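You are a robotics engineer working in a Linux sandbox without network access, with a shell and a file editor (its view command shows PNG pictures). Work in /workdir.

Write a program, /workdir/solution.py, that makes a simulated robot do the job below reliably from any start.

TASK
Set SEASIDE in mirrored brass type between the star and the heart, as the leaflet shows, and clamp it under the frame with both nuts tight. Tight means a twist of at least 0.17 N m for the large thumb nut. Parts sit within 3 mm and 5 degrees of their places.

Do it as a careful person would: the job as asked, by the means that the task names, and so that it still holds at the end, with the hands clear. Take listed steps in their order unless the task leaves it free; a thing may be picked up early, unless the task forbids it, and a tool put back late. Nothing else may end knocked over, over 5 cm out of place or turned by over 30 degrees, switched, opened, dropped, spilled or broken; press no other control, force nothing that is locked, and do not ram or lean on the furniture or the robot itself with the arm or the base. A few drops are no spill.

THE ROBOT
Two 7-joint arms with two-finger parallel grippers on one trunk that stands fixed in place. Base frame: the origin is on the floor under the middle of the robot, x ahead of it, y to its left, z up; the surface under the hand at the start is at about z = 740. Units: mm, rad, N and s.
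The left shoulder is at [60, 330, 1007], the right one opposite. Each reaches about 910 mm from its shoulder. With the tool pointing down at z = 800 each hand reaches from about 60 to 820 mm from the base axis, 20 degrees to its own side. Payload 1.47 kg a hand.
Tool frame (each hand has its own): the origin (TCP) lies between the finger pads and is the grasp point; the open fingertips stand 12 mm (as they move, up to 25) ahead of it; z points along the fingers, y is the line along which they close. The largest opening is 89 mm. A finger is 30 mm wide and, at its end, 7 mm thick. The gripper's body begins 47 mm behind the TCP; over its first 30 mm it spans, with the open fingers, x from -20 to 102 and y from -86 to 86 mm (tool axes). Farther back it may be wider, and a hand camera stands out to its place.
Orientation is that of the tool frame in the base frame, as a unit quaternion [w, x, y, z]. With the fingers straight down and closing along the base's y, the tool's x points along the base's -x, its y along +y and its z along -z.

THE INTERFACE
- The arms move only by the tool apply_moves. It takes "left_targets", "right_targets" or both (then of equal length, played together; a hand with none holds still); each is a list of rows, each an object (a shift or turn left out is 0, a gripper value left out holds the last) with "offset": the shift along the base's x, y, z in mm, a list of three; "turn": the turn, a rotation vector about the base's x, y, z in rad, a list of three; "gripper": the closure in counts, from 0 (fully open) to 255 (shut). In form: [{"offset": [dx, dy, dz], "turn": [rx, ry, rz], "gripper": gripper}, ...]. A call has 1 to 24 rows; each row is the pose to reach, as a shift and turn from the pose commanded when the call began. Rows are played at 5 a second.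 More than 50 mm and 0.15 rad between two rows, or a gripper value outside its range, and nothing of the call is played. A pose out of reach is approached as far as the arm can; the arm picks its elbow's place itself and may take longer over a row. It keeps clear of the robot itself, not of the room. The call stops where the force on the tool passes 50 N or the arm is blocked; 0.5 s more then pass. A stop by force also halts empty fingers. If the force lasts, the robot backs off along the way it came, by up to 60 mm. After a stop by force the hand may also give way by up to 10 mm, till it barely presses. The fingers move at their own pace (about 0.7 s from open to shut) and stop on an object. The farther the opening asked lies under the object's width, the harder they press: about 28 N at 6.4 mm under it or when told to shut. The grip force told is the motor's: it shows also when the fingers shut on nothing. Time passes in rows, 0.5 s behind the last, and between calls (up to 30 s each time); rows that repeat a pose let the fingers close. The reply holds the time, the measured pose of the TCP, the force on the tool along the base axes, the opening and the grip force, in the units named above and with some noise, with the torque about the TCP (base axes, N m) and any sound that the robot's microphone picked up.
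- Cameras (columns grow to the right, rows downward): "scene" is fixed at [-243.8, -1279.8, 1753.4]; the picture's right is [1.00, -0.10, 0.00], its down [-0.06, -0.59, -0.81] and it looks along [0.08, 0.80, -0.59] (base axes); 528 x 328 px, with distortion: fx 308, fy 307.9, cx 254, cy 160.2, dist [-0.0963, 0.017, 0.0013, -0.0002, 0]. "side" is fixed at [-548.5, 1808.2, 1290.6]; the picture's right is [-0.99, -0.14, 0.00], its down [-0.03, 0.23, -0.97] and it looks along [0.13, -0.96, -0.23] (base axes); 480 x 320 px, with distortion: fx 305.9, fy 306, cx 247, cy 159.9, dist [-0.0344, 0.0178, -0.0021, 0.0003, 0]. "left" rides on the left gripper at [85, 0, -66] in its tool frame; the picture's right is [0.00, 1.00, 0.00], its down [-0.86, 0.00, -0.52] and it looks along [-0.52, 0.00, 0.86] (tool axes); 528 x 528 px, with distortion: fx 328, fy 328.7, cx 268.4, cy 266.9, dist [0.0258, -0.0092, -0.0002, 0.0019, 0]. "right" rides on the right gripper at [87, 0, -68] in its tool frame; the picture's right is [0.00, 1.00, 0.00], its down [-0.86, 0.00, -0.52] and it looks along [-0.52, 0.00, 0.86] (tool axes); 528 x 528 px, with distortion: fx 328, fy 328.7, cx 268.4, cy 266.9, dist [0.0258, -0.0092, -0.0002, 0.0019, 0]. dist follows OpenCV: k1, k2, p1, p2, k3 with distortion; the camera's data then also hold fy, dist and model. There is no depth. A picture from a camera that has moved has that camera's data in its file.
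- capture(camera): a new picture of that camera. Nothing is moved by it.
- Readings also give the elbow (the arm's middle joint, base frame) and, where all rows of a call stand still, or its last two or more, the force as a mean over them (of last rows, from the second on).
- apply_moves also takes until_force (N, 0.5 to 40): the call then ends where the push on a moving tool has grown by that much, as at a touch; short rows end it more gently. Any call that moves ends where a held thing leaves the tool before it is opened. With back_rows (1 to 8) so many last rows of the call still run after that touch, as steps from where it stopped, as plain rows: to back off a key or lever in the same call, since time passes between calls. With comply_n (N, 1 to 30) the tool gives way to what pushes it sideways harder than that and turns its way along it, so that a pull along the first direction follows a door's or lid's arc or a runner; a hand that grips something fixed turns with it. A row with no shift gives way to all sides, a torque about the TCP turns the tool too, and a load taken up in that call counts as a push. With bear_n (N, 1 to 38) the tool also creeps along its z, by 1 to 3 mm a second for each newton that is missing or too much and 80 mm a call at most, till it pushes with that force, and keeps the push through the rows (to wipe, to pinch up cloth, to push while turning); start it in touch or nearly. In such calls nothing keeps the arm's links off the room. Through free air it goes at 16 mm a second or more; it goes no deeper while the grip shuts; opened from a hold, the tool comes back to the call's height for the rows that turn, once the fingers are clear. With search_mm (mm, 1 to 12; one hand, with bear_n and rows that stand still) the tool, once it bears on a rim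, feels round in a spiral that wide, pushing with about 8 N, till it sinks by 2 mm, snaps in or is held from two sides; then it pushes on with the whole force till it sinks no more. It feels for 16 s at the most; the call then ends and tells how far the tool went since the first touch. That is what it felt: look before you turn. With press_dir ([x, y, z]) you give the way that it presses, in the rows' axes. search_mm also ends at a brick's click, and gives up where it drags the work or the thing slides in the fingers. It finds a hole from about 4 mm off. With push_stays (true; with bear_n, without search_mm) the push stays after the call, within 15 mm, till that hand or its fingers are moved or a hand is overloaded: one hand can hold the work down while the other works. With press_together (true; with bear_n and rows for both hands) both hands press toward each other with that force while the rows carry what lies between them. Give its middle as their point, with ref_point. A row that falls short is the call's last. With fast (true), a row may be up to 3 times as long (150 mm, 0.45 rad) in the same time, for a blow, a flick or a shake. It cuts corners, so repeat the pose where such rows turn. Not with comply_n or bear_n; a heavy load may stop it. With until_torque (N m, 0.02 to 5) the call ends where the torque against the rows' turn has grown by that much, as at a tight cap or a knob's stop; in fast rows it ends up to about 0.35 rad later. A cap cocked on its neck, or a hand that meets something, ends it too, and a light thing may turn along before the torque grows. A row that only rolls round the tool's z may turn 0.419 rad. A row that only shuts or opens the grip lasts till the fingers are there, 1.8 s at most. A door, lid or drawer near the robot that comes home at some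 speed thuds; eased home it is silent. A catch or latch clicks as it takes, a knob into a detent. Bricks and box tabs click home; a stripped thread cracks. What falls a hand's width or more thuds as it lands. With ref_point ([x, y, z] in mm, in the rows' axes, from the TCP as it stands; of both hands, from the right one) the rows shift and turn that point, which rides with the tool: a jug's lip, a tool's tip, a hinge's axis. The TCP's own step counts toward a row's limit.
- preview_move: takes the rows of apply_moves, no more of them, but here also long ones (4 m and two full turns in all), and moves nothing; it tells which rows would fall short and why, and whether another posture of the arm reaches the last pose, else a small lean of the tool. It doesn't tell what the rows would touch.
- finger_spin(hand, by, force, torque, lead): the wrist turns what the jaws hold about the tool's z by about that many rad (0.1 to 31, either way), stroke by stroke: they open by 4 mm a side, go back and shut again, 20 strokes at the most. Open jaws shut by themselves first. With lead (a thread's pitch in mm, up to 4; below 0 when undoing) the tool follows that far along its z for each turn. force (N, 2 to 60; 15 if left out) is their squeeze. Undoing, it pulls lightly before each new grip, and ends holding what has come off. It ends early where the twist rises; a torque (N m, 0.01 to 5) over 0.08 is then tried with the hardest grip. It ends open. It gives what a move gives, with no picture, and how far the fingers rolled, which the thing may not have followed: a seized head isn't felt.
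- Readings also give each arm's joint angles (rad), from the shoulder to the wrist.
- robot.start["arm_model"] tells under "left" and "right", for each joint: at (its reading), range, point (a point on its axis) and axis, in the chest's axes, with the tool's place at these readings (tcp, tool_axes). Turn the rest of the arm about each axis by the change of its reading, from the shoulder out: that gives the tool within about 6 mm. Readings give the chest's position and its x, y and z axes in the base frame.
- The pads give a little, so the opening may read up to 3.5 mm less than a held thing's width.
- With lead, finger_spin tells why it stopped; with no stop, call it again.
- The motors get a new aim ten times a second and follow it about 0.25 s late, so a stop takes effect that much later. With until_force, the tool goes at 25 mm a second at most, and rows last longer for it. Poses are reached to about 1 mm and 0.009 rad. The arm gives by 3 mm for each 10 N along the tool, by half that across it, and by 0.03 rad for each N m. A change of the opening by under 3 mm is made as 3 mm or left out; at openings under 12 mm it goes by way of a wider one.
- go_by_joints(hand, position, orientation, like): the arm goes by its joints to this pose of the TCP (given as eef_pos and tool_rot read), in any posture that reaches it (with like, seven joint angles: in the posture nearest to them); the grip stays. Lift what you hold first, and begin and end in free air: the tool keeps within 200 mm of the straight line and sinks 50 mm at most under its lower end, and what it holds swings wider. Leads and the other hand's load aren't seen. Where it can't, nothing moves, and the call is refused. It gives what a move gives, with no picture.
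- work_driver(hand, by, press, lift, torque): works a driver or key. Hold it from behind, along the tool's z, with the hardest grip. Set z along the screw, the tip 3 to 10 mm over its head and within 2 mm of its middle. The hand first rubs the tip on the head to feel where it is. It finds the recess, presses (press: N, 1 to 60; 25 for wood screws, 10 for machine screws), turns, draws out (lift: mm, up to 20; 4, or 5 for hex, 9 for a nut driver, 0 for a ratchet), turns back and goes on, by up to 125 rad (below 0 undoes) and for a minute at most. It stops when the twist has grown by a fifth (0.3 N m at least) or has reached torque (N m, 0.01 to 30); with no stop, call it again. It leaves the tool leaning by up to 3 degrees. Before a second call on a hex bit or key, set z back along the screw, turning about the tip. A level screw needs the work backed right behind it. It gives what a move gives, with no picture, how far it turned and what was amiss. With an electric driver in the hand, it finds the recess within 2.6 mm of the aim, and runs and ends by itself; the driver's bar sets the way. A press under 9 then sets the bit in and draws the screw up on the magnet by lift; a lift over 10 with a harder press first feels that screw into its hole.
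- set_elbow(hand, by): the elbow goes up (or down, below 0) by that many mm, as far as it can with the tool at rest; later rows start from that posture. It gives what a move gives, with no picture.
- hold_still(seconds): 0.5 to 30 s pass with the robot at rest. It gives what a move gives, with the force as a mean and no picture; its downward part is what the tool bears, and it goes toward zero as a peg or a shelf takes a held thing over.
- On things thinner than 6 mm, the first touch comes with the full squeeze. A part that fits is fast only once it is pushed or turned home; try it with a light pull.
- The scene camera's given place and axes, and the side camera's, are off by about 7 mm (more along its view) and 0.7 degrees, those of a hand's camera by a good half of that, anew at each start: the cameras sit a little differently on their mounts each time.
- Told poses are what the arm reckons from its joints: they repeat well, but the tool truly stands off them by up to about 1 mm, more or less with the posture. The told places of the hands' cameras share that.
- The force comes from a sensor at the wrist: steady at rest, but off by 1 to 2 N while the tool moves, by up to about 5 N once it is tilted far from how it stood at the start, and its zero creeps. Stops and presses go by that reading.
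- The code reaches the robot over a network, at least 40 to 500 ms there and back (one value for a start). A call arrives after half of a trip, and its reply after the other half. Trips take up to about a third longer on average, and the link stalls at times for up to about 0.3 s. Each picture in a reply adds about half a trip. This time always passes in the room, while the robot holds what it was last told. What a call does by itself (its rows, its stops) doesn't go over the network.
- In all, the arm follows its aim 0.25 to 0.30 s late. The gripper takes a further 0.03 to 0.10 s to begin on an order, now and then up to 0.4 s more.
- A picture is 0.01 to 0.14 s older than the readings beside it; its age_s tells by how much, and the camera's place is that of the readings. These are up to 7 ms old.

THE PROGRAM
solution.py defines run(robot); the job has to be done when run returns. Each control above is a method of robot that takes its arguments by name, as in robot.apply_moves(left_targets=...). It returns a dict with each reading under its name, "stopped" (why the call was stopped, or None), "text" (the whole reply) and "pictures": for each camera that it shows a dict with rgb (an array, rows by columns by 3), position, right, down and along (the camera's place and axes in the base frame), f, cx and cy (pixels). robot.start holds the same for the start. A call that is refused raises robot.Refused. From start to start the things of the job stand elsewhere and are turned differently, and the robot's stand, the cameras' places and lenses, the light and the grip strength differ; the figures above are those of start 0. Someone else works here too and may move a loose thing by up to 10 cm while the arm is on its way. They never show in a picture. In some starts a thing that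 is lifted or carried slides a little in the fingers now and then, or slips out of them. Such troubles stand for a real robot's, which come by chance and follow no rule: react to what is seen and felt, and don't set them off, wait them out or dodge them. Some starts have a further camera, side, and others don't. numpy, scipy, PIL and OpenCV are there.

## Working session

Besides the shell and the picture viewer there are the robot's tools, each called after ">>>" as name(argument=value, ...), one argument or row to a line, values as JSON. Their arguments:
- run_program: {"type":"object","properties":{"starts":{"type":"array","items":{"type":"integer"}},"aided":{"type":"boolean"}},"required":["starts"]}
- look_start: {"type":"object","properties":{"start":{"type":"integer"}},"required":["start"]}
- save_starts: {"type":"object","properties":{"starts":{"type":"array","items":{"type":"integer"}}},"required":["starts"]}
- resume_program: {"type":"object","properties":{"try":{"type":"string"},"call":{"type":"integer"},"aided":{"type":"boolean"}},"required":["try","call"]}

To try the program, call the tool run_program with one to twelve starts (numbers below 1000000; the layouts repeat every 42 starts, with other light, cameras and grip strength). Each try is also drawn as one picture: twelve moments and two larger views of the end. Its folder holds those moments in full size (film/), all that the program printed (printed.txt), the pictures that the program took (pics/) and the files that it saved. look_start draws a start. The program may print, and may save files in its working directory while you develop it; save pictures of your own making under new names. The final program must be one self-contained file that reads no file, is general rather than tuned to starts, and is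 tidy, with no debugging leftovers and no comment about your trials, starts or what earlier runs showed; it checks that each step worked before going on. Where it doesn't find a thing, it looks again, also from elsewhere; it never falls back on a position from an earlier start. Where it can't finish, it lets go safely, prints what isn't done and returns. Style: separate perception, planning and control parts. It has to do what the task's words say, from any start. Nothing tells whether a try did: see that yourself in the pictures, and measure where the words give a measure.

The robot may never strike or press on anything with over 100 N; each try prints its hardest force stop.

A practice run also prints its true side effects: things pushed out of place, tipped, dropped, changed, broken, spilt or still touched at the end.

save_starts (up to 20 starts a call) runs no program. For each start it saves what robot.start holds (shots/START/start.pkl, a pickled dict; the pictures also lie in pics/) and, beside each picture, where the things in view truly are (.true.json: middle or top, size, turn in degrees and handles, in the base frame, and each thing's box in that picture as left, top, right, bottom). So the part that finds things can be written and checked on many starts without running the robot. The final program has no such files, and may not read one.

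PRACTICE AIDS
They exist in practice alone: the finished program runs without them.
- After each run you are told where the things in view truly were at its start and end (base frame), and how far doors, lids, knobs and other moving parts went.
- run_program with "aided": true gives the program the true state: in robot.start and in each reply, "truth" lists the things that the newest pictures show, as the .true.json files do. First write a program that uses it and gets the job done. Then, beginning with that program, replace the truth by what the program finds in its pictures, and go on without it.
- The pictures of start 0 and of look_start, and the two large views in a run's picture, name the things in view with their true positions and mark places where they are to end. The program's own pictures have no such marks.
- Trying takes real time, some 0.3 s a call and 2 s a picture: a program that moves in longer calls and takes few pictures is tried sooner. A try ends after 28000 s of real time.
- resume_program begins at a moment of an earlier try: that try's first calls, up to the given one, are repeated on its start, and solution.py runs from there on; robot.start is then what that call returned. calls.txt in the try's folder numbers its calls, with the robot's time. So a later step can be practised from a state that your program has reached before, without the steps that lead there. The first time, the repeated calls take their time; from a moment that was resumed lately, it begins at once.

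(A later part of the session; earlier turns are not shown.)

```bash
cd /workdir/dev; wc -l src/*.py; cat build.sh; cat src/a_geometry.py src/b_parts.py
```

```text
   97 src/a_geometry.py
  114 src/b_parts.py
  183 src/c_camera.py
  113 src/d_glyphs.py
  311 src/e_things.py
  134 src/f_bench.py
  272 src/g_planning.py
  192 src/h_control.py
  534 src/i_job.py
 1950 total
#!/bin/bash
# build.sh [extra.py] : development build;  build.sh final : the deliverable
cd /workdir/dev
if [ "$1" = final ]; then cat src/*.py | grep -vE '^\s*(note|tag)\(' > ../solution.py; else cat src/*.py $1 rec.py > ../solution.py; fi
python3 -m py_compile ../solution.py && wc -l ../solution.py; rm -rf ../__pycache__
"""Sets SEASIDE in mirrored brass type and clamps it under the frame.

The holder is slid to where both hands reach it.  The left hand sets the nine types from
one end of the row to the other, then the right hand lays the frame over them and screws
down the two thumb nuts.  Units are mm, rad and N; poses are 4 x 4 matrices.
"""
from contextlib import suppress
from dataclasses import dataclass, replace
from functools import cached_property, lru_cache

import cv2
import numpy as np
from numpy import pi, radians
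from numpy.linalg import inv, norm
from scipy.spatial.transform import Rotation


# ======================================================================================
# Geometry
# ======================================================================================

def shift(x=0.0, y=0.0, z=0.0):
    pose = np.eye(4)
    pose[:3, 3] = x, y, z
    return pose


def turn(x=0.0, y=0.0, z=0.0):
    pose = np.eye(4)
    pose[:3, :3] = cv2.Rodrigues(np.array([x, y, z], float))[0]
    return pose


def nudge(six):
    """A pose from three shifts and a rotation vector."""
    return shift(*six[:3]) @ turn(*six[3:6])


def level(x, y, z, yaw=0.0):
    return shift(x, y, z) @ turn(z=yaw)


def at_height(pose, z):
    return shift(z=z - pose[2, 3]) @ pose


def placed(pose, points):
    return np.asarray(points, float) @ pose[:3, :3].T + pose[:3, 3]


def yaw_of(pose):
    return np.arctan2(pose[1, 0], pose[0, 0])


def tilt_of(pose):
    return np.arccos(np.clip(pose[2, 2], -1, 1))


def wrap(angle, period=2 * pi):
    return (angle + period / 2) % period - period / 2


def turn_between(first, second):
    """Rotation vector, in base axes, that takes the first pose to the second."""
    return Rotation.from_matrix(second[:3, :3] @ first[:3, :3].T).as_rotvec()


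def apart(first, second):
    """Horizontal distance between two poses."""
    return norm(first[:2, 3] - second[:2, 3])


def are_near(first, second, distance, angle):
    return apart(first, second) < distance and norm(turn_between(first, second)) < angle


def sheet(width, height, step):
    """Points of a raster in the xy plane, centred on the origin, x along its columns."""
    def axis(length):
        half = round(length / 2 / step)
        return np.arange(-half, half + 1) * step
    x, y = np.meshgrid(axis(width), axis(height))
    return np.stack([x, y, np.zeros_like(x)], -1)


def distance_to_lines(lines, points):
    points = points[..., :2]
    nearest = np.full(points.shape[:-1], np.inf)
    for line in lines:
        line = np.array(line, float)
        for a, b in zip(line[:-1], line[1:]):
            share = np.clip((points - a) @ (b - a) / ((b - a) @ (b - a)), 0, 1)
            nearest = np.minimum(nearest, norm(points - a - share[..., None] * (b - a), axis=-1))
    return nearest


DOWN = turn(y=pi)


# ======================================================================================
# The parts.  Each has its origin in the middle of its underside.
# ======================================================================================

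TABLE_Z = 740.0
BOARD_Z = 747.3
WORK_X = 400.0      # the holder is worked on at this distance, straight ahead of the robot

ROW = ('heart', 'E', 'D', 'I', 'S', 'A', 'E', 'S', 'star')   # left to right, seen from FRONT
HALF_TURN_GLYPHS = ('S', 'I')
TYPE_HEIGHT = 24.7
TYPE_FACE_Z = 22.95
TYPE_FOOT_Z = 7.0
TYPE_BODY = 18.0
TYPE_FOOT = 26.0

HOLDER_SIZE = (252.0, 52.0)
RIM_SIZE = (248.0, 36.0)
POCKET_PITCH = 21.2
POCKET_Z = 13.3
RIM_Z = 20.0
STUD_X = 112.0
STUD_Z = 40.0

FRAME_SIZE = (250.0, 44.0)
FRAME_WINDOW = (189.0, 20.0)
FRAME_HEIGHT = 6.0
FRAME_SEAT_Z = POCKET_Z + TYPE_FOOT_Z

NUT_WIDTH = 25.0
NUT_BORE = 6.0
NUT_HEIGHT = 21.0
NUT_SHANK = (14.0, 12.0)    # width and height
NUT_SEAT_Z = FRAME_SEAT_Z + FRAME_HEIGHT
THREAD_PITCH = 1.0
THREAD_TURNS = 6

STROKE = 1.23
LETTERS = {
    'S': [[(-4.2, 4.2), (-2, 6), (2, 6), (4.2, 4.2), (4.2, 2), (-4.2, -2), (-4.2, -4.2),
           (-2, -6), (2, -6), (4.2, -4.2)]],
    'E': [[(-4.1, 6), (4.1, 6), (4.1, -6), (-4.1, -6)], [(4.1, 0), (-2.5, 0)]],
    'F': [[(-4.1, 6), (4.1, 6), (4.1, -6)], [(4.1, 0), (-2.5, 0)]],
    'I': [[(-2.56, 6), (2.56, 6)], [(0, 6), (0, -6)], [(-2.56, -6), (2.56, -6)]],
    'T': [[(-5, 6), (5, 6)], [(0, 6), (0, -6)]],
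    'A': [[(-5, -6), (0, 6), (5, -6)], [(-3, -2.24), (3, -2.24)]],
    'D': [[(4.4, 6), (4.4, -6), (-0.8, -6), (-4.4, -3), (-4.4, 3), (-0.8, 6), (4.4, 6)]],
    'R': [[(4.2, -6), (4.2, 6), (-1.9, 6), (-4.2, 4.1), (-4.2, 1.9), (-1.9, 0), (4.2, 0)],
          [(-0.4, 0), (-4.2, -6)]],
}
GLYPHS = (*LETTERS, 'star', 'heart')
STAR_MIDDLE = -0.64


def ornament_outline(glyph):
    if glyph == 'star':
        t = np.arange(10) * pi / 5
        radius = np.tile([7.92, 3.64], 5)
        return np.c_[radius * np.sin(t), radius * np.cos(t) + STAR_MIDDLE]
    t = np.linspace(0, 2 * pi, 40, endpoint=False)
    rise = 13 * np.cos(t) - 5 * np.cos(2 * t) - 2 * np.cos(3 * t) - np.cos(4 * t)
    return np.c_[7.15 * np.sin(t) ** 3, 0.438 * rise + 0.92]


def pocket(holder, place):
    return holder @ shift((place - (len(ROW) - 1) / 2) * POCKET_PITCH, 0, POCKET_Z)


@dataclass
class Type:
    glyph: str
    pose: np.ndarray
    score: float


def box(length, width, low, high):
    return np.array([(x * length / 2, y * width / 2, z) for x in (-1, 1) for y in (-1, 1) for z in (low, high)])


def cylinder(width, low, high):
    angles = np.linspace(0, 2 * pi, 20, endpoint=False)
    return np.array([(width / 2 * np.cos(a), width / 2 * np.sin(a), z) for a in angles for z in (low, high)])


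@dataclass
class Shape:
    """A small brass part, as convex pieces."""
    pieces: list
    width: float
    rests: list         # the ways it can come to rest: its tilt toward x, and its turn about its own axis
    dark_face: np.ndarray = None

    def resting(self, tilt, spin):
        """Its pose at such a rest on the plane z = 0, with its middle over the origin."""
        pose = turn(y=tilt) @ turn(z=spin)
        corners = placed(pose, np.vstack(self.pieces))
        low, high = corners.min(0), corners.max(0)
        return shift(*-(low + high)[:2] / 2, -low[2]) @ pose


TYPE_SHAPE = Shape([box(TYPE_BODY, TYPE_BODY, 0, TYPE_FACE_Z), box(TYPE_BODY, TYPE_FOOT, 0, TYPE_FOOT_Z)], TYPE_BODY,
                   radians([(0, 0), (90, 0), (104, 90), (180, 90)]), box(TYPE_BODY, TYPE_BODY, *[TYPE_FACE_Z] * 2))
NUT_SHAPE = Shape([cylinder(NUT_WIDTH, NUT_SHANK[1], NUT_HEIGHT), cylinder(NUT_SHANK[0], 0, NUT_SHANK[1])], NUT_WIDTH,
                  radians([(0, 0), (65, 0), (90, 0), (180, 0)]))


OPEN = 89.0


def fingertip(opening):
    """How far the fingertips stand ahead of the TCP at this opening."""
    return np.sqrt(55 ** 2 - (opening / 2 - 8.985) ** 2) - 30.54
```

```bash
cd /workdir/dev; cat src/i_job.py
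```

```text
# ======================================================================================
# The job
# ======================================================================================

ATTEMPTS = 7
STROKE_ANGLE = 4.8      # the turn that the wrist gives a nut at one go
SNUG_TORQUE = 0.11
TIGHT_TORQUE = 0.19


class Job:
    def __init__(self, robot):
        self.left, self.right = Arm(robot, 'left'), Arm(robot, 'right')
        self.bench = Bench()
        self.holder_astray = False
        self.retrying = False
        self.steps = [('survey the table', 'survey'),
                      ('bring the holder within reach', 'place_holder'),
                      ('find the front of the holder', 'find_front'),
                      *((f'set type {place + 1} ({glyph})', 'set_type', place) for place, glyph in enumerate(ROW)),
                      ('lay the frame', 'lay_frame'),
                      ('put on the first nut', 'put_nut', -1),
                      ('put on the second nut', 'put_nut', 1),
                      ('screw down the second nut', 'tighten', 1),
                      ('screw down the first nut', 'tighten', -1),
                      ('tighten the second nut again', 'tighten', 1),
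                      ('check the finished work', 'check_work'),
                      ('take the hands away', 'withdraw')]

    # ---- Looking for things ----

    def park(self, arm):
        sign = arm.kinematics.sign
        rest = shift(350, sign * 480, 1000) @ attitude(sign * 0.9)
        if apart(arm.aim, rest) > 10:
            arm.travel(rest)

    def make_room_for(self, arm):
        self.park(self.right if arm is self.left else self.left)

    def scan(self, arm, near, z):
        """Pictures of the arm's side of the table, beginning with those that show the place near."""
        self.make_room_for(arm)
        sign, ahead = arm.kinematics.sign, 0.6 * (z - TABLE_Z) - 50
        first = np.array([np.clip(near[0] - ahead, 280, 540), near[1]])
        spots = [np.array([x, sign * y]) for x in (290, 410, 530, 650) for y in (-130, 0, 130, 260, 390)]
        for x, y in [first, *sorted(spots, key=lambda spot: norm(spot - first))]:
            poses = [shift(x, y, z) @ attitude(sign * yaw, -0.16) for yaw in (0, 0.3, 0.6, 0.9)]
            reachable = [pose for pose in poses if arm.kinematics.reaches(pose)]
            if reachable:
                arm.travel(reachable[0])
                arm.open(OPEN)
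                yield arm.look()

    def search(self, arm, near, z, find, what):
        for view in self.scan(arm, near, z):
            found = find(view)
            if found is not None:
                return found
        raise Setback(f'{what} is not to be seen')

    def survey(self):
        bench = self.bench
        for arm, y, note_parts in ((self.right, -310, bench.note_nuts), (self.left, 270, bench.note_types)):
            views = []
            for view in self.scan(arm, (640, y), 1030):
                views.append(view)
                if len(views) >= 2 and calibrate(views) > 0.85:
                    break
            else:
                raise Setback(f'the {arm.side} camera does not show the fingers')
            for view in views:
                note_parts(view)
                if arm is self.right and bench.frame is None:
                    bench.frame = find_frame(view)
        self.known_frame()
        self.known_types(ROW[0])
        bench.note_area()
        note('survey', bench.frame, bench.nuts, len(bench.types))

    def known(self, arm, wanted, what):
        """What is known of the wanted loose parts, after a search if need be."""
        def find(view):
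            self.note_parts(view)
            if not wanted() and self.bench.holder is not None:
                self.gather(arm, view)
            return wanted() or None
        return wanted() or self.search(arm, arm.focus[:2, 3], 980, find, what)

    def known_types(self, glyph):
        return self.known(self.left, lambda: [t for t in self.bench.types if t.glyph == glyph], f'the {glyph} type')

    def known_nuts(self):
        return self.known(self.right, lambda: self.bench.nuts, 'a nut')

    def known_frame(self):
        if self.bench.frame is None:
            self.bench.frame = self.search(self.right, self.right.focus[:2, 3], 1080, find_frame, 'the frame')
        return self.bench.frame

    def find_holder_again(self, arm):
        last = self.bench.holder
        holder = self.search(arm, last[:2, 3], 1020, find_holder, 'the holder')
        self.bench.holder = holder if abs(wrap(yaw_of(holder) - yaw_of(last))) < pi / 2 else holder @ turn(z=pi)

    def read_row(self, view, filled=len(ROW)):
        seated = self.bench.note_row(view, filled)
        if seated is None:
            self.holder_astray = True
            raise Setback('the holder is not where it was')
        return seated

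    def look_at_row(self, arm, place, tool=None):
        """Looks down on this place of the row, from the height and the side of the tool."""
        point = placed(pocket(self.bench.holder, place), (0, 0, TYPE_HEIGHT))
        arm.move(looking_at(point, arm.aim if tool is None else tool, arm.camera))
        return arm.look()

    def go_over_row(self, arm, place):
        self.make_room_for(arm)
        arm.travel(at_height(pocket(self.bench.holder, place), SAFE_Z) @ attitude(0))

    # ---- Taking and carrying ----

    def chosen(self, grips, arm, goals):
        grip = best_grip(grips, arm, self.bench, goals)
        if grip is None:
            raise Setback('no grip has room and is within reach')
        note('chosen', grip.part, grip.hold, grip.opening, grip.cost)
        return grip

    def approach(self, arm, plan, renew, viewpoint):
        """Hovers over a part till a fresh look leaves the planned grip as it was."""
        self.make_room_for(arm)
        last = None
        for _ in range(7):
            grip = plan()
            if grip is None:
                raise Setback('no grip has room and is within reach')
            note('plan', grip.part, grip.hold, grip.opening, grip.cost)
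            if last and are_near(last.tool, grip.tool, 12, 0.2):
                return grip
            arm.focus = grip.tool
            arm.travel(arm.reachable([viewpoint(grip), grip.hover]))
            arm.open(grip.opening)
            renew(arm.look())
            last = grip
        raise Setback('the part does not stay in one place')

    def take(self, arm, grip):
        """Grips the part and gives the tool's pose in the part's frame."""
        try:
            return arm.take(grip)
        except Setback:
            self.bench.failed_grips.append(grip.tool)
            raise

    def lift(self, arm, grip):
        self.bench.forget(grip.part)
        hold = self.take(arm, grip)
        arm.rise(CARRY_Z + hold[2, 3])
        return hold

    def let_go(self):
        self.left.let_go()
        self.right.let_go()

    # ---- Parts that have fallen ----

    def note_parts(self, view):
        self.bench.note_types(view)
        self.bench.note_nuts(view)

    def look_down_on(self, arm, point):
        """A close picture of this place, and the stray part that it shows there, if any.

        Brass that gleams in the view from above is looked at from the sides.
        """
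        sign = arm.kinematics.sign
        above = arm.reachable(looking_at(point, shift(z=SAFE_Z + 20) @ attitude(sign * yaw, lean), arm.camera)
                              for lean in (0, -0.3) for yaw in (0, 0.5, -0.5, 1))
        arm.travel(above)
        arm.open(OPEN)
        for aside in (0, 55, -55):
            arm.move(above @ shift(y=aside))
            view = arm.look()
            self.note_parts(view)
            strays = [stray for stray in self.bench.strays(view) if norm(stray[:2] - point[:2]) < 50]
            if strays or any(apart(part, shift(*point)) < 20 for part in self.bench.loose_parts()):
                break
        return view, min(strays, key=lambda stray: norm(stray - point), default=None)

    def gather(self, arm, view):
        """Takes any stray part that this picture shows to the bare table, and stands it up there."""
        bench = self.bench
        self.note_parts(view)
        for point in bench.strays(view):
            close, point = self.look_down_on(arm, point)
            if point is None:
                continue
            grips = grabbing_grips(point, floor_under(close, shift(*point), 26))
            grip = self.chosen(grips, arm, [free_spot(bench, arm)])
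            arm.travel(grip.hover)
            hold = self.take(arm, grip)
            arm.rise(SAFE_Z)
            arm.put_down(grip.goal @ hold)
            self.stand_up(arm, grip.goal)

    def stand_up(self, arm, spot):
        shape = TYPE_SHAPE if arm is self.left else NUT_SHAPE
        for _ in range(5):
            above, point = self.look_down_on(arm, placed(spot, (0, 0, 15)))
            if point is None:
                return
            arm.move(arm.aim @ shift(x=80))
            under, tilt = fit_resting([above, arm.look()], shape, point)
            if not tilt:
                return
            spot = free_spot(self.bench, arm)
            grip = self.chosen(righting_grips(under, tilt, shape), arm, [spot])
            arm.travel(grip.hover)
            hold = self.take(arm, grip)
            tipped = spot @ shift(z=12) @ turn(y=-min(tilt, STEEPEST_LEAN)) @ shift(z=-12) @ hold
            arm.rise(CARRY_Z + 20)
            arm.move(at_height(spot @ hold, CARRY_Z + 20))
            arm.move(at_height(tipped, CARRY_Z + 20), angle_step=0.1)
            arm.lower(tipped[2, 3], force=4, slow=14, beyond=4)
            arm.open(grip.opening)
            arm.rise(SAFE_Z)
            arm.move(at_height(spot @ hold, SAFE_Z))
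        raise Setback('a fallen part does not stand up')

    def tidy_up(self, arm):
        """After a setback: looks for fallen parts where the hand last held one, and on the holder."""
        for near in (arm.focus, self.bench.holder):
            self.gather(arm, next(self.scan(arm, near[:2, 3], 980)))

    # ---- The holder ----

    def place_holder(self):
        """Slides the holder to where both hands reach all of it from straight above."""
        bench = self.bench
        gap = (np.mean([t.pose[1, 3] for t in bench.types]) + self.known_frame()[1, 3]) / 2
        goals = [level(WORK_X, 0, TABLE_Z, yaw) for yaw in (pi / 2, -pi / 2)]
        bench.holder = self.search(self.left, (620, gap), 1100, find_holder, 'the holder')
        for _ in range(3):
            if apart(bench.holder, goals[0]) < 40 and abs(wrap(yaw_of(bench.holder) - pi / 2, pi)) < radians(10):
                return
            self.slide_holder(goals, gap)
            self.find_holder_again(self.left)
            note('work', bench.holder)
        raise Setback('the holder does not come to the work place')

    def slide_holder(self, goals, gap):
        """Draws the holder out of the gap between the boards, turns it and slides it to the work place."""
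        bench = self.bench

        def plan(arm):
            drawn_out = level(WORK_X, gap, TABLE_Z, yaw_of(bench.holder))
            grips = [grip for grip in holder_grips(bench.holder) if arm.kinematics.slides(grip.tool, drawn_out @ grip.hold)]
            return best_grip(grips, arm, bench, goals)

        def renew(view):
            holder, share, _ = fit_holder(view, bench.holder)
            note('holder', holder, share)
            if share < 0.7:
                raise Setback('the holder is not where it was')
            bench.holder = holder

        arm = min((self.left, self.right), key=lambda arm: getattr(plan(arm), 'cost', np.inf))
        grip = self.approach(arm, lambda: plan(arm), renew, lambda grip: grip.hover)
        self.take(arm, grip)
        arm.load = None
        for pose in (level(WORK_X, gap, TABLE_Z, yaw_of(grip.part)), shift(y=gap) @ grip.goal, grip.goal):
            arm.move(pose @ grip.hold, step=12, angle_step=0.06)
        bench.holder = grip.goal
        arm.open(grip.opening)
        arm.rise(SAFE_Z)

    def find_front(self):
        arm, bench = self.left, self.bench
        for distance in (50, 100):
            for holder in sorted((bench.holder, bench.holder @ turn(z=pi)), key=lambda pose: -pose[0, 1]):
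                arm.travel(holder @ shift(0, -distance, 160) @ attitude(pi / 2, -0.2))
                if shows_label(arm.look(), holder):
                    bench.holder = holder
                    return
        raise Setback('the FRONT label is not to be seen')

    # ---- The types ----

    def plan_type(self, place):
        arm, bench = self.left, self.bench
        types = self.known_types(ROW[place])
        spots = [free_spot(bench, arm) @ turn(z=k * pi / 2) for k in range(4)]
        return (best_grip([grip for t in types for grip in setting_grips(t)], arm, bench, [pocket(bench.holder, place)])
                or best_grip([grip for t in types for grip in fetching_grips(t)], arm, bench, spots))

    def pick_type(self, place):
        """Lifts a type for this place, after fetching it nearer if need be.  Gives the hold."""
        arm, bench = self.left, self.bench
        for _ in range(3):
            grip = self.approach(arm, lambda: self.plan_type(place), bench.note_types,
                                 lambda grip: looking_at(placed(grip.part, (0, 0, TYPE_HEIGHT)), grip.hover, arm.camera))
            hold = self.lift(arm, grip)
            if bench.on_holder(grip.goal):
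                return hold
            arm.put_down(grip.goal @ hold)
            bench.types.append(Type(ROW[place], grip.goal, 1.0))
        raise Setback('the type cannot be gripped in the right way')

    def type_sits(self, place):
        sits = place in self.read_row(self.look_at_row(self.left, place), place + 1)
        self.bench.filled = place + sits
        return sits

    def set_type(self, place):
        arm, bench = self.left, self.bench
        if self.retrying:
            self.go_over_row(arm, place)
            if self.type_sits(place):
                return
            self.tidy_up(arm)
        hold = self.pick_type(place)
        view = self.look_at_row(arm, place - 0.5, at_height(pocket(bench.holder, place), CARRY_Z) @ hold)
        tag('inhand', ROW[place], hold)
        if place - 1 not in {-1, *self.read_row(view, place)}:
            self.holder_astray = True
            raise Setback('the row is not where it was')
        if not arm.insert(pocket(bench.holder, place) @ hold, slack=4.2, play=0.6):
            raise Setback('the type does not go into its pocket')
        arm.open(30)
        arm.rise(SAFE_Z)
        if not self.type_sits(place):
            raise Setback('the type does not sit in its pocket')

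    # ---- The frame ----

    def plan_frame(self):
        seat = self.bench.holder @ shift(z=FRAME_SEAT_Z)
        return best_grip(frame_grips(self.known_frame()), self.right, self.bench, [seat, seat @ turn(z=pi)])

    @staticmethod
    def frame_hold(view, hold, lengthwise=False):
        """The tool's pose in the held frame's frame, as this view shows it."""
        frame, share, edges = fit_held_frame(view, view.tool @ inv(hold), lengthwise)
        tag('inframe', hold)
        note('held frame', inv(view.tool @ inv(hold)) @ frame, share, ends_seen(edges))
        if share < 0.6:
            raise Setback('the frame has turned in the fingers')
        return inv(frame) @ view.tool

    def draw_frame_off(self):
        """Slides a frame that has fallen against the holder out onto the table."""
        arm, bench = self.right, self.bench
        first, last = hooking_way(bench.holder, bench.frame, arm.kinematics)
        arm.focus, bench.frame = last, None
        self.make_room_for(arm)
        arm.travel(at_height(first, SAFE_Z))
        arm.open(HOOK_OPENING)
        arm.lower(first[2, 3], force=3, slow=25)
        arm.rub(last, force=6)
        arm.rise(SAFE_Z)

    def lay_frame(self):
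        arm, bench = self.right, self.bench
        if self.plan_frame() is None and bench.by_holder(bench.frame):
            self.draw_frame_off()

        def renew(view):
            seen = find_frame(view)
            if seen is None or tilt_of(bench.frame) < radians(3) or apart(seen, bench.frame) > 35:
                bench.frame = seen

        grip = self.approach(arm, self.plan_frame, renew, lambda grip: at_height(grip.tool, 990))
        bench.frame = None
        hold = self.lift(arm, grip)
        if tilt_of(grip.part):
            arm.move(level(*grip.part[:2, 3], CARRY_Z + 5, yaw_of(grip.part)) @ hold, angle_step=0.05)
        hold = self.frame_hold(arm.look(), hold, lengthwise=True)
        on_holder = inv(bench.holder) @ grip.goal
        for _ in range(3):
            for z in (CARRY_Z, TABLE_Z + STUD_Z + 4):
                arm.move(at_height(bench.holder @ on_holder, z) @ hold, step=25)
                view = arm.look()
                hold = self.frame_hold(view, hold)
                self.read_row(view)
                note('off', inv(bench.holder @ on_holder) @ view.tool @ inv(hold))
            seat = bench.holder @ on_holder
            if arm.insert(seat @ hold, slack=11, play=1.2, force=4, slow=26):
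                arm.open(grip.opening)
                view = arm.look()
                tag('seat', seat)
                if frame_sits(view, seat):
                    bench.framed = True
                    arm.rise(SAFE_Z)
                    return
                arm.shut_on(grip.width)
                arm.load = grip
            arm.rise(CARRY_Z + hold[2, 3])
            hold = self.frame_hold(arm.look(), hold)
        raise Setback('the frame does not go down over the types')

    # ---- The nuts ----

    def nut_seat(self, end):
        return level(*placed(self.bench.holder, (end * STUD_X, 0, NUT_SEAT_Z)), -pi / 2)

    def plan_nut(self, end):
        return best_grip([grip for nut in self.known_nuts() for grip in nut_grips(nut)],
                         self.right, self.bench, [self.nut_seat(end)])

    def look_at_stud(self, end):
        """Looks down on this end of the row, from which the stud's place follows.  Tells whether it has a nut."""
        view = self.look_at_row(self.right, (len(ROW) - 1) / 2 + 4.65 * end)
        self.read_row(view)
        tag('stud', self.nut_seat(end))
        has_nut = shows_nut(view, self.nut_seat(end) @ shift(z=3))
        (self.bench.screwed.add if has_nut else self.bench.screwed.discard)(end)
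        return has_nut

    def go_over_stud(self, end):
        arm = self.right
        self.make_room_for(arm)
        arm.travel(at_height(self.nut_seat(end) @ NUT_HOLD, SAFE_Z))
        arm.open(NUT_OPENING)
        return self.look_at_stud(end)

    def put_nut(self, end):
        arm, bench = self.right, self.bench
        if self.retrying:
            if self.go_over_stud(end):
                return
            self.tidy_up(arm)
        grip = self.approach(arm, lambda: self.plan_nut(end), bench.note_nuts,
                             lambda grip: looking_at(placed(grip.part, (0, 0, NUT_HEIGHT)), grip.hover, arm.camera))
        hold = self.lift(arm, grip)
        over_stud = self.nut_seat(end) @ shift(z=NUT_HEIGHT + THREAD_TURNS * THREAD_PITCH + 4) @ hold
        arm.rise(over_stud[2, 3])
        arm.move(over_stud)
        self.look_at_stud(end)
        thread = self.nut_seat(end) @ shift(z=THREAD_TURNS * THREAD_PITCH)
        if not arm.insert(thread @ hold, slack=4.5, play=0.7, force=7, slow=14):
            raise Setback('the nut does not go on its stud')
        arm.open(NUT_OPENING)
        arm.rise(SAFE_Z)
        if not self.look_at_stud(end):
            raise Setback('the nut does not stay on its stud')

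    def tighten(self, end):
        """Runs a nut down stroke by stroke and makes it tight."""
        arm = self.right
        if not self.go_over_stud(end):
            self.put_nut(end)
        seat = self.nut_seat(end)
        z = (seat @ NUT_HOLD)[2, 3]
        sink = STROKE_ANGLE / (2 * pi) * THREAD_PITCH
        arm.move(at_height(seat @ NUT_HOLD, SAFE_Z))
        if arm.lower(z + sink, force=5) > 2.5:
            raise Setback('the fingers met something on the way down')
        for _ in range(round(1.7 * THREAD_TURNS * THREAD_PITCH / sink)):
            arm.roll_to(-STROKE_ANGLE / 2, z + sink)
            if arm.stroke(STROKE_ANGLE, 0.4, sink, until_torque=SNUG_TORQUE):
                arm.roll_to(-1.5, z)
                arm.stroke(1.8, 0.1)
                if arm.stroke(0.9, 0.05, until_torque=TIGHT_TORQUE):
                    note('tight', _)
                    break
                note('loose', _)
        else:
            raise Setback('the nut does not get tight')
        view = arm.look()
        rise = nut_rise(view, level(*view.tool[:2, 3], seat[2, 3]))
        note('seated', rise)
        arm.rise(SAFE_Z)
        if rise > 2.5:
            raise Setback('the nut is stuck above the frame')

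    def check_work(self):
        arm, bench = self.right, self.bench
        away = 0 if bench.holder[0, 1] > 0 else pi
        arm.travel(bench.holder @ turn(z=away) @ shift(0, 0, 210) @ attitude(-pi / 2))
        arm.open(OPEN)
        view = arm.look()
        if len(self.read_row(view)) < len(ROW):
            raise Setback('not every type is seen in its place')
        if not all(shows_nut(view, self.nut_seat(end)) for end in (-1, 1)):
            raise Setback('not both nuts are seen on their studs')

    def withdraw(self):
        self.park(self.left)
        self.park(self.right)

    # ---- Running the steps ----

    def attempt(self, step, *arguments):
        for count in range(1, ATTEMPTS + 1):
            tag('snapshot', self)
            self.retrying = count > 1
            try:
                self.let_go()
                if self.holder_astray:
                    self.place_holder()
                    self.find_front()
                    self.holder_astray = False
                return getattr(self, step)(*arguments)
            except Setback as setback:
                note('SETBACK', step, arguments, setback)
                if count == ATTEMPTS:
                    raise

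    def work(self):
        while self.steps:
            self.attempt(*self.steps[0][1:])
            self.steps.pop(0)
        note('finished')

    def give_up(self):
        self.holder_astray = False
        with suppress(Setback):
            self.attempt('withdraw')


def run(robot):
    job = Job(robot)
    try:
        job.work()
        print('SEASIDE is set and clamped.')
    except Setback as setback:
        job.give_up()
        print(f'Stopped, because {setback}.')
        print('Not done:', '; '.join(step[0] for step in job.steps))
```

```bash
cd /workdir/dev; cat src/g_planning.py src/h_control.py
```

```text
# ======================================================================================
# Planning
# ======================================================================================

SAFE_Z = 857.0          # TCP height from which the empty hand may travel by its joints
CARRY_Z = 790.0         # height of the underside of a carried part
LONGEST_STRETCH = 643.0     # from shoulder to wrist
LOOK_RAY = np.array([-np.sin(0.15), 0, np.cos(0.15)])   # tool axes; clear of the fingers
FINGER_WIDTH = 32.0
FINGER_THICKNESS = 9.0
HAND_CORNERS = [(104, -30, -47), (104, 30, -47), (115, 0, -67), (0, -86, -47), (0, 86, -47)]


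class Kinematics:
    """Tells whether, and with which joint angles, an arm reaches a pose with its elbow up."""

    def __init__(self, start, side):
        model = start['arm_model'][side]
        chest = np.array(start['chest position'])
        self.sign = 1 if side == 'left' else -1
        self.rest = np.array(model['at'])
        self.limits = np.array(model['range']).T + [[0.08], [-0.08]]
        self.points = np.array(model['point']) + chest
        self.axes = np.array(model['axis']) / norm(model['axis'], axis=1, keepdims=True)
        self.tool = shift(*(model['tcp'] + chest))
        self.tool[:3, :3] = Rotation.from_matrix(np.array(model['tool_axes']).T).as_matrix()
        self.shoulder = self.points[1]

    def bearing(self, pose):
        return np.arctan2(*(pose[:3, 3] - self.shoulder)[1::-1])

    def roll(self, pose):
        """About the angle of the last joint."""
        return wrap(self.sign * (yaw_of(pose @ DOWN) - self.bearing(pose)) - pi)

    def rolled(self, pose, roll):
        """A downward tool at the place of this pose, with the last joint at about that angle."""
        return shift(*pose[:3, 3]) @ attitude(self.bearing(pose) + self.sign * (roll + pi))

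    def forward(self, angles):
        moved, points, axes = np.eye(4), [], []
        for point, axis, angle in zip(self.points, self.axes, angles - self.rest):
            points.append(placed(moved, point))
            axes.append(moved[:3, :3] @ axis)
            moved = moved @ shift(*point) @ turn(*axis * angle) @ shift(*-point)
        return moved @ self.tool, np.array(points), np.array(axes)

    def solve(self, pose):
        """Joint angles for this pose, or None."""
        angles = np.array([-self.sign * self.bearing(pose), 0.3, 0, 1.3, 0, 1.0, self.roll(pose)])
        for _ in range(40):
            reached, points, axes = self.forward(angles)
            error = np.r_[pose[:3, 3] - reached[:3, 3], 300 * turn_between(reached, pose)]
            if norm(error) < 0.5:
                in_range = np.all((angles > self.limits[0]) & (angles < self.limits[1]))
                return angles if in_range and norm(points[5] - self.shoulder) < LONGEST_STRETCH else None
            jacobian = np.vstack([np.cross(axes, reached[:3, 3] - points).T, 300 * axes.T])
            jacobian[:, 2] = 0
            step = jacobian.T @ np.linalg.solve(jacobian @ jacobian.T + 25 * np.eye(6), error)
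            angles = angles + step / max(1, np.abs(step).max() / 0.3)
        return None

    def reaches(self, *poses):
        return all(self.solve(pose) is not None for pose in poses)

    def slides(self, start, goal):
        """Whether the wrist stays within its range on a straight way without a turn."""
        rolls = self.roll(start), self.roll(goal)
        return np.abs(rolls).max() < self.limits[1, -1] - 0.1 and np.ptp(rolls) < pi

    def swing(self, start, goal):
        """The turn about the vertical from start to goal that keeps the wrist within its range."""
        direct = wrap(yaw_of(goal) - yaw_of(start))
        if abs(direct) < 0.1:
            return direct
        return self.sign * (self.roll(goal) - self.roll(start)) + self.bearing(goal) - self.bearing(start)


def straight_path(start, goal, swing, step, angle_step):
    """Evenly spaced poses that lead from start to goal, turning by swing about the vertical."""
    way = goal[:3, 3] - start[:3, 3]
    tilt = turn_between(start, turn(z=-swing) @ goal)
    count = int(max(norm(way) / step, (abs(swing) + norm(tilt)) / angle_step)) + 1
    path = []
    for share in np.arange(1, count + 1) / count:
        pose = turn(z=share * swing) @ turn(*share * tilt) @ start
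        pose[:3, 3] = start[:3, 3] + share * way
        path.append(pose)
    return path


def attitude(yaw, lean=0.0):
    """A downward tool, turned about the vertical and leant about the line its fingers close along."""
    return turn(z=yaw) @ turn(y=lean) @ DOWN


def looking_at(point, tool, camera):
    """The tool, shifted at its height till its camera looks nearly straight down on the point."""
    eye = placed(tool, camera.mount[:3, 3])
    ray = tool[:3, :3] @ LOOK_RAY
    seen = eye + ray * (point[2] - eye[2]) / ray[2]
    return shift(*(point - seen)) @ tool


def grip_pose(x, tip_z, yaw, lean, width):
    """A grip in the part's frame, by the place of the middle of the fingertips and their lowest corner."""
    lowest = FINGER_WIDTH / 2 * abs(np.sin(lean))
    return shift(x, 0, tip_z + lowest) @ attitude(yaw, lean) @ shift(z=-fingertip(width))


def clearance(points, obstacles):
    """Least horizontal distance of the points from those obstacles that reach up to them."""
    least, lowest = np.inf, points[:, 2].min()
    for pose, size in obstacles:
        if pose[2, 3] + size[2] > lowest - 1.2:
            outside = np.abs((points - pose[:3, 3]) @ pose[:3, :2]) - size[:2] / 2
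            least = min(least, norm(np.maximum(outside, 0), axis=-1).min())
    return least


def finger_room(grip, obstacles):
    """How far from the obstacles the fingers stay while they come down and shut."""
    tip = fingertip(grip.width)
    across = np.linspace(grip.width / 2, grip.opening / 2 + FINGER_THICKNESS, 6)
    x, y, z = np.meshgrid(np.linspace(-0.5, 0.5, 11) * FINGER_WIDTH, np.r_[-across, across], (tip, tip - 15))
    return clearance(placed(grip.tool, np.c_[x.ravel(), y.ravel(), z.ravel()]), obstacles)


def overhang(tool, back):
    """How far the hand's body passes a wall that rises from x = back and leans away like the leaflet."""
    corners = placed(tool, HAND_CORNERS)
    return max(0.0, np.max(corners[:, 0] - back - 0.5 * (corners[:, 2] - TABLE_Z)))


@dataclass
class Grip:
    """A way to take a part."""
    part: np.ndarray        # where the part is
    hold: np.ndarray        # the tool in the part's frame
    width: float
    opening: float
    cost: float
    leeway: float = 2.5         # how far short of their height the fingers may meet the floor
    excess: float = 2.5         # how much wider the part may turn out to be
    goal: np.ndarray = None     # where the part is to go

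    @property
    def tool(self):
        return self.part @ self.hold

    @property
    def hover(self):
        return at_height(self.tool, SAFE_Z)


def best_grip(grips, arm, bench, goals):
    """The cheapest grip that has room and is within reach, also at one of the part's goals; or None."""
    kinematics = arm.kinematics
    obstacles = bench.obstacles()
    rated = []
    for grip in grips:
        room = finger_room(grip, [other for other in obstacles if 1e-6 < apart(other[0], grip.part) < 200])
        if room < 1.5:
            continue
        detour = min(2.0, 0.05 * apart(arm.aim, grip.tool)) + min(2.0, norm(turn_between(arm.aim, grip.tool)))
        failures = sum(are_near(grip.tool, tool, 6, 0.1) for tool in bench.failed_grips)
        cost = grip.cost + 2 * max(0, 6 - room) + overhang(grip.tool, bench.area[1][0] + 55) + detour + 20 * failures
        rated += [(cost + 2 * abs(kinematics.swing(grip.tool, goal @ grip.hold)), replace(grip, goal=goal))
                  for goal in goals]
    for cost, grip in sorted(rated, key=lambda pair: pair[0]):
        if kinematics.reaches(grip.hover, grip.tool, grip.goal @ grip.hold):
            return replace(grip, cost=cost)
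    return None


def setting_grips(found):
    """Grips that set a type beside its neighbour: the fingers stand out toward the empty pockets."""
    flips = (0, pi) if found.glyph in HALF_TURN_GLYPHS else (0,)
    return [Grip(found.pose @ turn(z=flip), grip_pose(7 + 0.2 * abs(lean), 10, yaw, radians(lean), TYPE_BODY),
                 TYPE_BODY, opening, 2 * abs(lean) + 30 - opening)
            for flip in flips for yaw in (0, pi) for lean in (0, -4, 4, -8, 8) for opening in (30, 25)]


def fetching_grips(found):
    """Grips that only bring a type to where it is easier to take."""
    return [Grip(found.pose, turn(z=yaw) @ grip_pose(x, 9, 0, radians(lean), TYPE_BODY),
                 TYPE_BODY, opening, abs(lean) + abs(x) + 30 - opening)
            for yaw in np.arange(4) * pi / 2 for x in (0, -8, 8, -14, 14)
            for lean in (0, -7, 7, -14, 14, -21, 21, -28, 28) for opening in (30, 24)]


def holder_grips(holder):
    return [Grip(holder, grip_pose(x, 3.5, yaw, radians(lean), HOLDER_SIZE[1]), HOLDER_SIZE[1], 72,
                 2 * abs(lean) + 0.3 * abs(x))
            for yaw in (0, pi) for x in (0, -25, 25, -50, 50, -75, 75) for lean in (0, -7, 7, -14, 14)]


def frame_grips(frame):
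    """Grips a little off the frame's middle, so that the camera sees an end of its window."""
    width = FRAME_SIZE[1]
    return [Grip(frame @ turn(z=flip), grip_pose(-x, tip_z, 0, radians(lean), width), width, opening,
                 3 * abs(lean) + 0.3 * abs(x - 15) + 5 * (tip_z + 5) + 0.5 * (74 - opening), leeway=4 - tip_z)
            for flip in (0, pi) for x in (15, 28, 41) for tip_z in (-5, 1)
            for lean in (0, -5, 5, -10, 10) for opening in (74, 60)]


HOOK_OPENING = 30


def hooking_way(holder, frame, kinematics):
    """The tool's first and last pose to draw a frame off the holder, by one finger in its window."""
    offset = placed(inv(level(*frame[:2, 3], 0, yaw_of(frame))), holder[:3, 3])[1]
    away = level(*frame[:2, 3], TABLE_Z, yaw_of(frame) + (pi if offset > 0 else 0))
    ways = [[away @ shift(y=finger + HOOK_OPENING / 2) @ grip_pose(0, 2.5, yaw, 0, HOOK_OPENING)
             for finger in (8, max(30, 84 - abs(offset)))] for yaw in (0, pi)]
    return min(ways, key=lambda way: abs(kinematics.roll(way[0])))


# A nut is held by the top of its head alone, so that the turning fingers pass over the types.
NUT_HOLD = grip_pose(0, NUT_HEIGHT - 7, 0, 0, NUT_WIDTH)
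NUT_OPENING = 37


def nut_grips(nut):
    return [Grip(nut @ turn(z=yaw), NUT_HOLD, NUT_WIDTH, NUT_OPENING, 0)
            for yaw in radians(np.arange(0, 360, 30))]


def grabbing_grips(point, floor_z):
    """Grips on a part that lies there in any way, as low as the things under it allow."""
    heights = [floor_z, *(TABLE_Z + z - 1.5 for z in (POCKET_Z, RIM_Z, NUT_SEAT_Z, POCKET_Z + TYPE_HEIGHT, STUD_Z))]
    return [Grip(level(*point[:2], z, yaw), grip_pose(x, 3, 0, radians(lean), 16), 16, opening,
                 2 * (z - floor_z) + abs(x) + abs(lean) + 0.5 * (50 - opening), leeway=12, excess=22)
            for z in heights for yaw in radians(np.arange(0, 360, 30))
            for x, lean in ((0, 0), (-9, 0), (9, 0), (-15, 0), (15, 0), (0, -18)) for opening in (50, 40)]


STEEPEST_LEAN = radians(75)


def righting_grips(under, tilt, shape):
    """Grips that have the camera on the side of a lying part's top, so that the hand can lean far over."""
    x = 7 if tilt > radians(150) else 12.5
    return [Grip(under @ turn(z=yaw), grip_pose(x, 2, pi, 0, shape.width), shape.width, shape.width + 16,
                 100 * abs(yaw), excess=9) for yaw in (0, -0.12, 0.12, -0.24, 0.24)]


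def likeliest_offset(misses, play):
    """Where to try next for a hole with this much play, after these tries have missed it."""
    spots = play * sheet(10, 10, 0.33).reshape(-1, 3)
    chance = (1 + (norm(spots, axis=1) / play) ** 2) ** -2
    for miss in misses:
        chance[np.abs(spots - miss)[:, :2].max(1) < play] *= 0.1
    goes_in = np.abs(spots[:, None] - spots).max(-1) < 0.8 * play
    return spots[np.argmax(goes_in @ chance)]


def free_spot(bench, arm):
    """A place on the bare table, on the arm's side of the holder, to put a small part down.

    It is turned so that the hand has room and reach to lean toward its -x.
    """
    sign = arm.kinematics.sign
    spots = [level(WORK_X - 50, sign * y, TABLE_Z, sign * radians(-120)) for y in (195, 255, 315)]

    def room(spot):
        under_hand = placed(spot, sheet(180, 60, 10).reshape(-1, 3) - (60, 0, 0))
        return min(20, clearance(under_hand, bench.obstacles()))

    return max(spots, key=room)


# ======================================================================================
# Control
# ======================================================================================

class Setback(Exception):
    """A step went wrong; another attempt may put it right."""


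class Arm:
    """One arm with its gripper and its camera."""

    def __init__(self, robot, side):
        self.robot = robot
        self.side = side
        self.reply = robot.start
        self.kinematics = Kinematics(robot.start, side)
        self.camera = Camera(robot.start['pictures'][side], self.pose)
        self.aim = self.pose    # the commanded pose, from which rows are counted
        self.load = None        # the grip by which a part is being carried
        self.focus = self.pose  # where the hand last held a part, or was about to

    @property
    def pose(self):
        w, x, y, z = self.reply[f'{self.side}_tool_rot']
        pose = shift(*self.reply[f'{self.side}_eef_pos'])
        pose[:3, :3] = Rotation.from_quat([x, y, z, w]).as_matrix()
        return pose

    @property
    def opening(self):
        return self.reply[f'{self.side}_gripper_width']

    def call(self, control, **arguments):
        """Runs a control of the robot and gives the reason why it stopped, if any."""
        try:
            self.reply = getattr(self.robot, control)(**arguments)
        except self.robot.Refused as refusal:
            raise Setback(f'{control} was refused: {refusal}') from refusal
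        if self.load:
            self.focus = self.pose
            if self.opening < self.load.width / 2:
                self.load, self.aim = None, self.pose
                raise Setback(f'a part slipped out of the {self.side} hand')
        return self.reply['stopped']

    def rows(self, rows, **options):
        return self.call('apply_moves', **{f'{self.side}_targets': rows}, **options)

    def look(self):
        self.call('hold_still', seconds=0.5)
        picture = self.robot.capture(camera=self.side)['pictures'][self.side]
        return View(picture, self.camera, self.pose, self.opening)

    def open(self, opening):
        self.load = None
        if abs(opening - self.opening) > 1:
            self.rows([{'gripper': int(np.clip(round((89.2 - opening) / 0.3525), 0, 255))}])

    def shut_on(self, width, excess=2.5):
        self.focus = self.pose
        self.rows([{'gripper': 255}])
        if not -4 < self.opening - width < excess:
            raise Setback(f'the {self.side} hand missed its grip')

    def play(self, path, **options):
        """Goes through these poses and gives the reason why it stopped early, if it did."""
        for first in range(0, len(path), 20):
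            part = path[first:first + 20]
            stopped = self.rows([{'offset': (pose[:3, 3] - self.aim[:3, 3]).tolist(),
                                  'turn': turn_between(self.aim, pose).tolist()} for pose in part], **options)
            if stopped:
                self.aim = self.pose
                return stopped
            self.aim = part[-1]
        return None

    def move(self, goal, step=35.0, angle_step=0.14):
        """Goes straight to the goal, with or without a load."""
        swing = self.kinematics.swing(self.aim, goal)
        stopped = self.play(straight_path(self.aim, goal, swing, step, angle_step))
        if stopped or norm(self.pose[:3, 3] - goal[:3, 3]) > 8:
            self.aim = self.pose
            raise Setback(f'the {self.side} hand fell short: {stopped or "out of reach"}')

    def rise(self, z):
        if self.aim[2, 3] < z - 1:
            self.move(at_height(self.aim, z), step=20)

    def reachable(self, poses):
        for pose in poses:
            if self.kinematics.reaches(pose):
                return pose
        raise Setback(f'a place is out of reach of the {self.side} hand')

    def travel(self, goal):
        """Takes the empty hand to a goal at or over the safe height."""
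        angles = self.kinematics.solve(goal)
        if angles is None:
            raise Setback(f'a pose is out of reach of the {self.side} hand')
        self.rise(SAFE_Z)
        x, y, z, w = Rotation.from_matrix(goal[:3, :3]).as_quat().tolist()
        stopped = self.call('go_by_joints', hand=self.side, position=goal[:3, 3].tolist(),
                            orientation=[w, x, y, z], like=angles.tolist())
        self.aim = self.pose if stopped else goal
        if stopped:
            raise Setback(f'the {self.side} hand was stopped: {stopped}')

    def lower(self, z, force, slow=10.0, beyond=0.0):
        """Goes straight down to this height or that far beyond, slowly at the end, or till it meets the force.

        Returns how far above the height it ended.
        """
        start = self.aim
        heights = np.r_[np.arange(z + slow, start[2, 3] - 1, 5.0)[::-1],
                        np.arange(z - beyond, min(z + slow, start[2, 3]) - 0.5, 2.0)[::-1]]
        if self.play([at_height(start, height) for height in heights], until_force=force):
            if apart(self.aim, start) < 2:
                self.aim = at_height(start, self.aim[2, 3])
        return self.pose[2, 3] - z

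    def rub(self, goal, force):
        """Goes slowly to over the goal, bearing down on whatever is under the fingers."""
        self.play(straight_path(self.aim, at_height(goal, self.aim[2, 3]), 0, 1.5, 0.1), bear_n=force)
        self.aim = self.pose

    def take(self, grip):
        """Comes down on a part and grips it.  Gives the tool's pose in the part's frame."""
        self.open(grip.opening)
        self.move(grip.hover)
        short = self.lower(grip.tool[2, 3], force=5, slow=grip.leeway + 2)
        if short > grip.leeway:
            raise Setback('the fingers met something on the way down')
        if short > 1.5:
            self.move(shift(z=1.5) @ self.aim)
        self.shut_on(grip.width, grip.excess)
        self.load = grip
        x, _, z = (inv(grip.part) @ self.pose - grip.hold)[:3, 3]
        return shift(x, 0, z) @ grip.hold

    def put_down(self, tool):
        """Carries the load till the tool is at this pose, lets go and rises."""
        self.rise(max(CARRY_Z + self.load.hold[2, 3], tool[2, 3] + 10))
        self.move(at_height(tool, self.aim[2, 3]))
        self.lower(tool[2, 3], force=4, beyond=2)
        self.open(self.load.opening)
        self.rise(SAFE_Z)

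    def let_go(self):
        """Puts back what the hand still carries, and takes the hand up."""
        if self.load:
            self.put_down(self.load.tool)
        elif self.aim[2, 3] < SAFE_Z - 1:
            self.open(min(OPEN, self.opening + 8))
            self.rise(SAFE_Z)

    def insert(self, seat, slack, play, force=5, slow=10.0):
        """Takes the held part over its place and down, and tells whether it came within slack of the seat.

        Where it meets the rim, it is lifted and tried a little to the side.
        """
        self.move(at_height(seat, self.aim[2, 3]))
        misses = []
        while self.lower(seat[2, 3], force, slow, beyond=2) > slack:
            note('miss', self.pose[2, 3] - seat[2, 3], inv(seat) @ self.pose)
            misses.append((inv(seat) @ self.pose)[:3, 3])
            if len(misses) > 14:
                return False
            z = self.pose[2, 3] + 3
            self.play([at_height(self.aim, z), at_height(seat @ shift(*likeliest_offset(misses, play)), z)])
        note('insert', len(misses), self.pose[2, 3] - seat[2, 3], inv(seat) @ self.pose)
        return True

    def twist(self, angle, step, sink=0.0, **options):
        """Turns the downward tool clockwise on the spot.  Tells whether it was stopped."""
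        start = self.aim
        goal = shift(z=-sink) @ start @ turn(z=angle)
        stopped = self.play(straight_path(start, goal, -angle, 50, step), **options)
        if stopped:
            self.aim = shift(*start[:2, 3], self.aim[2, 3]) @ attitude(yaw_of(self.aim @ DOWN))
        return bool(stopped)

    def roll_to(self, roll, z):
        self.twist(self.kinematics.sign * (self.kinematics.roll(self.aim) - roll), 0.4, self.aim[2, 3] - z)

    def stroke(self, *twist, **options):
        """Grips the nut between the fingers, twists and lets go.  Tells whether the twist was stopped."""
        self.shut_on(NUT_WIDTH)
        stopped = self.twist(*twist, **options)
        self.open(NUT_OPENING)
        return stopped
```

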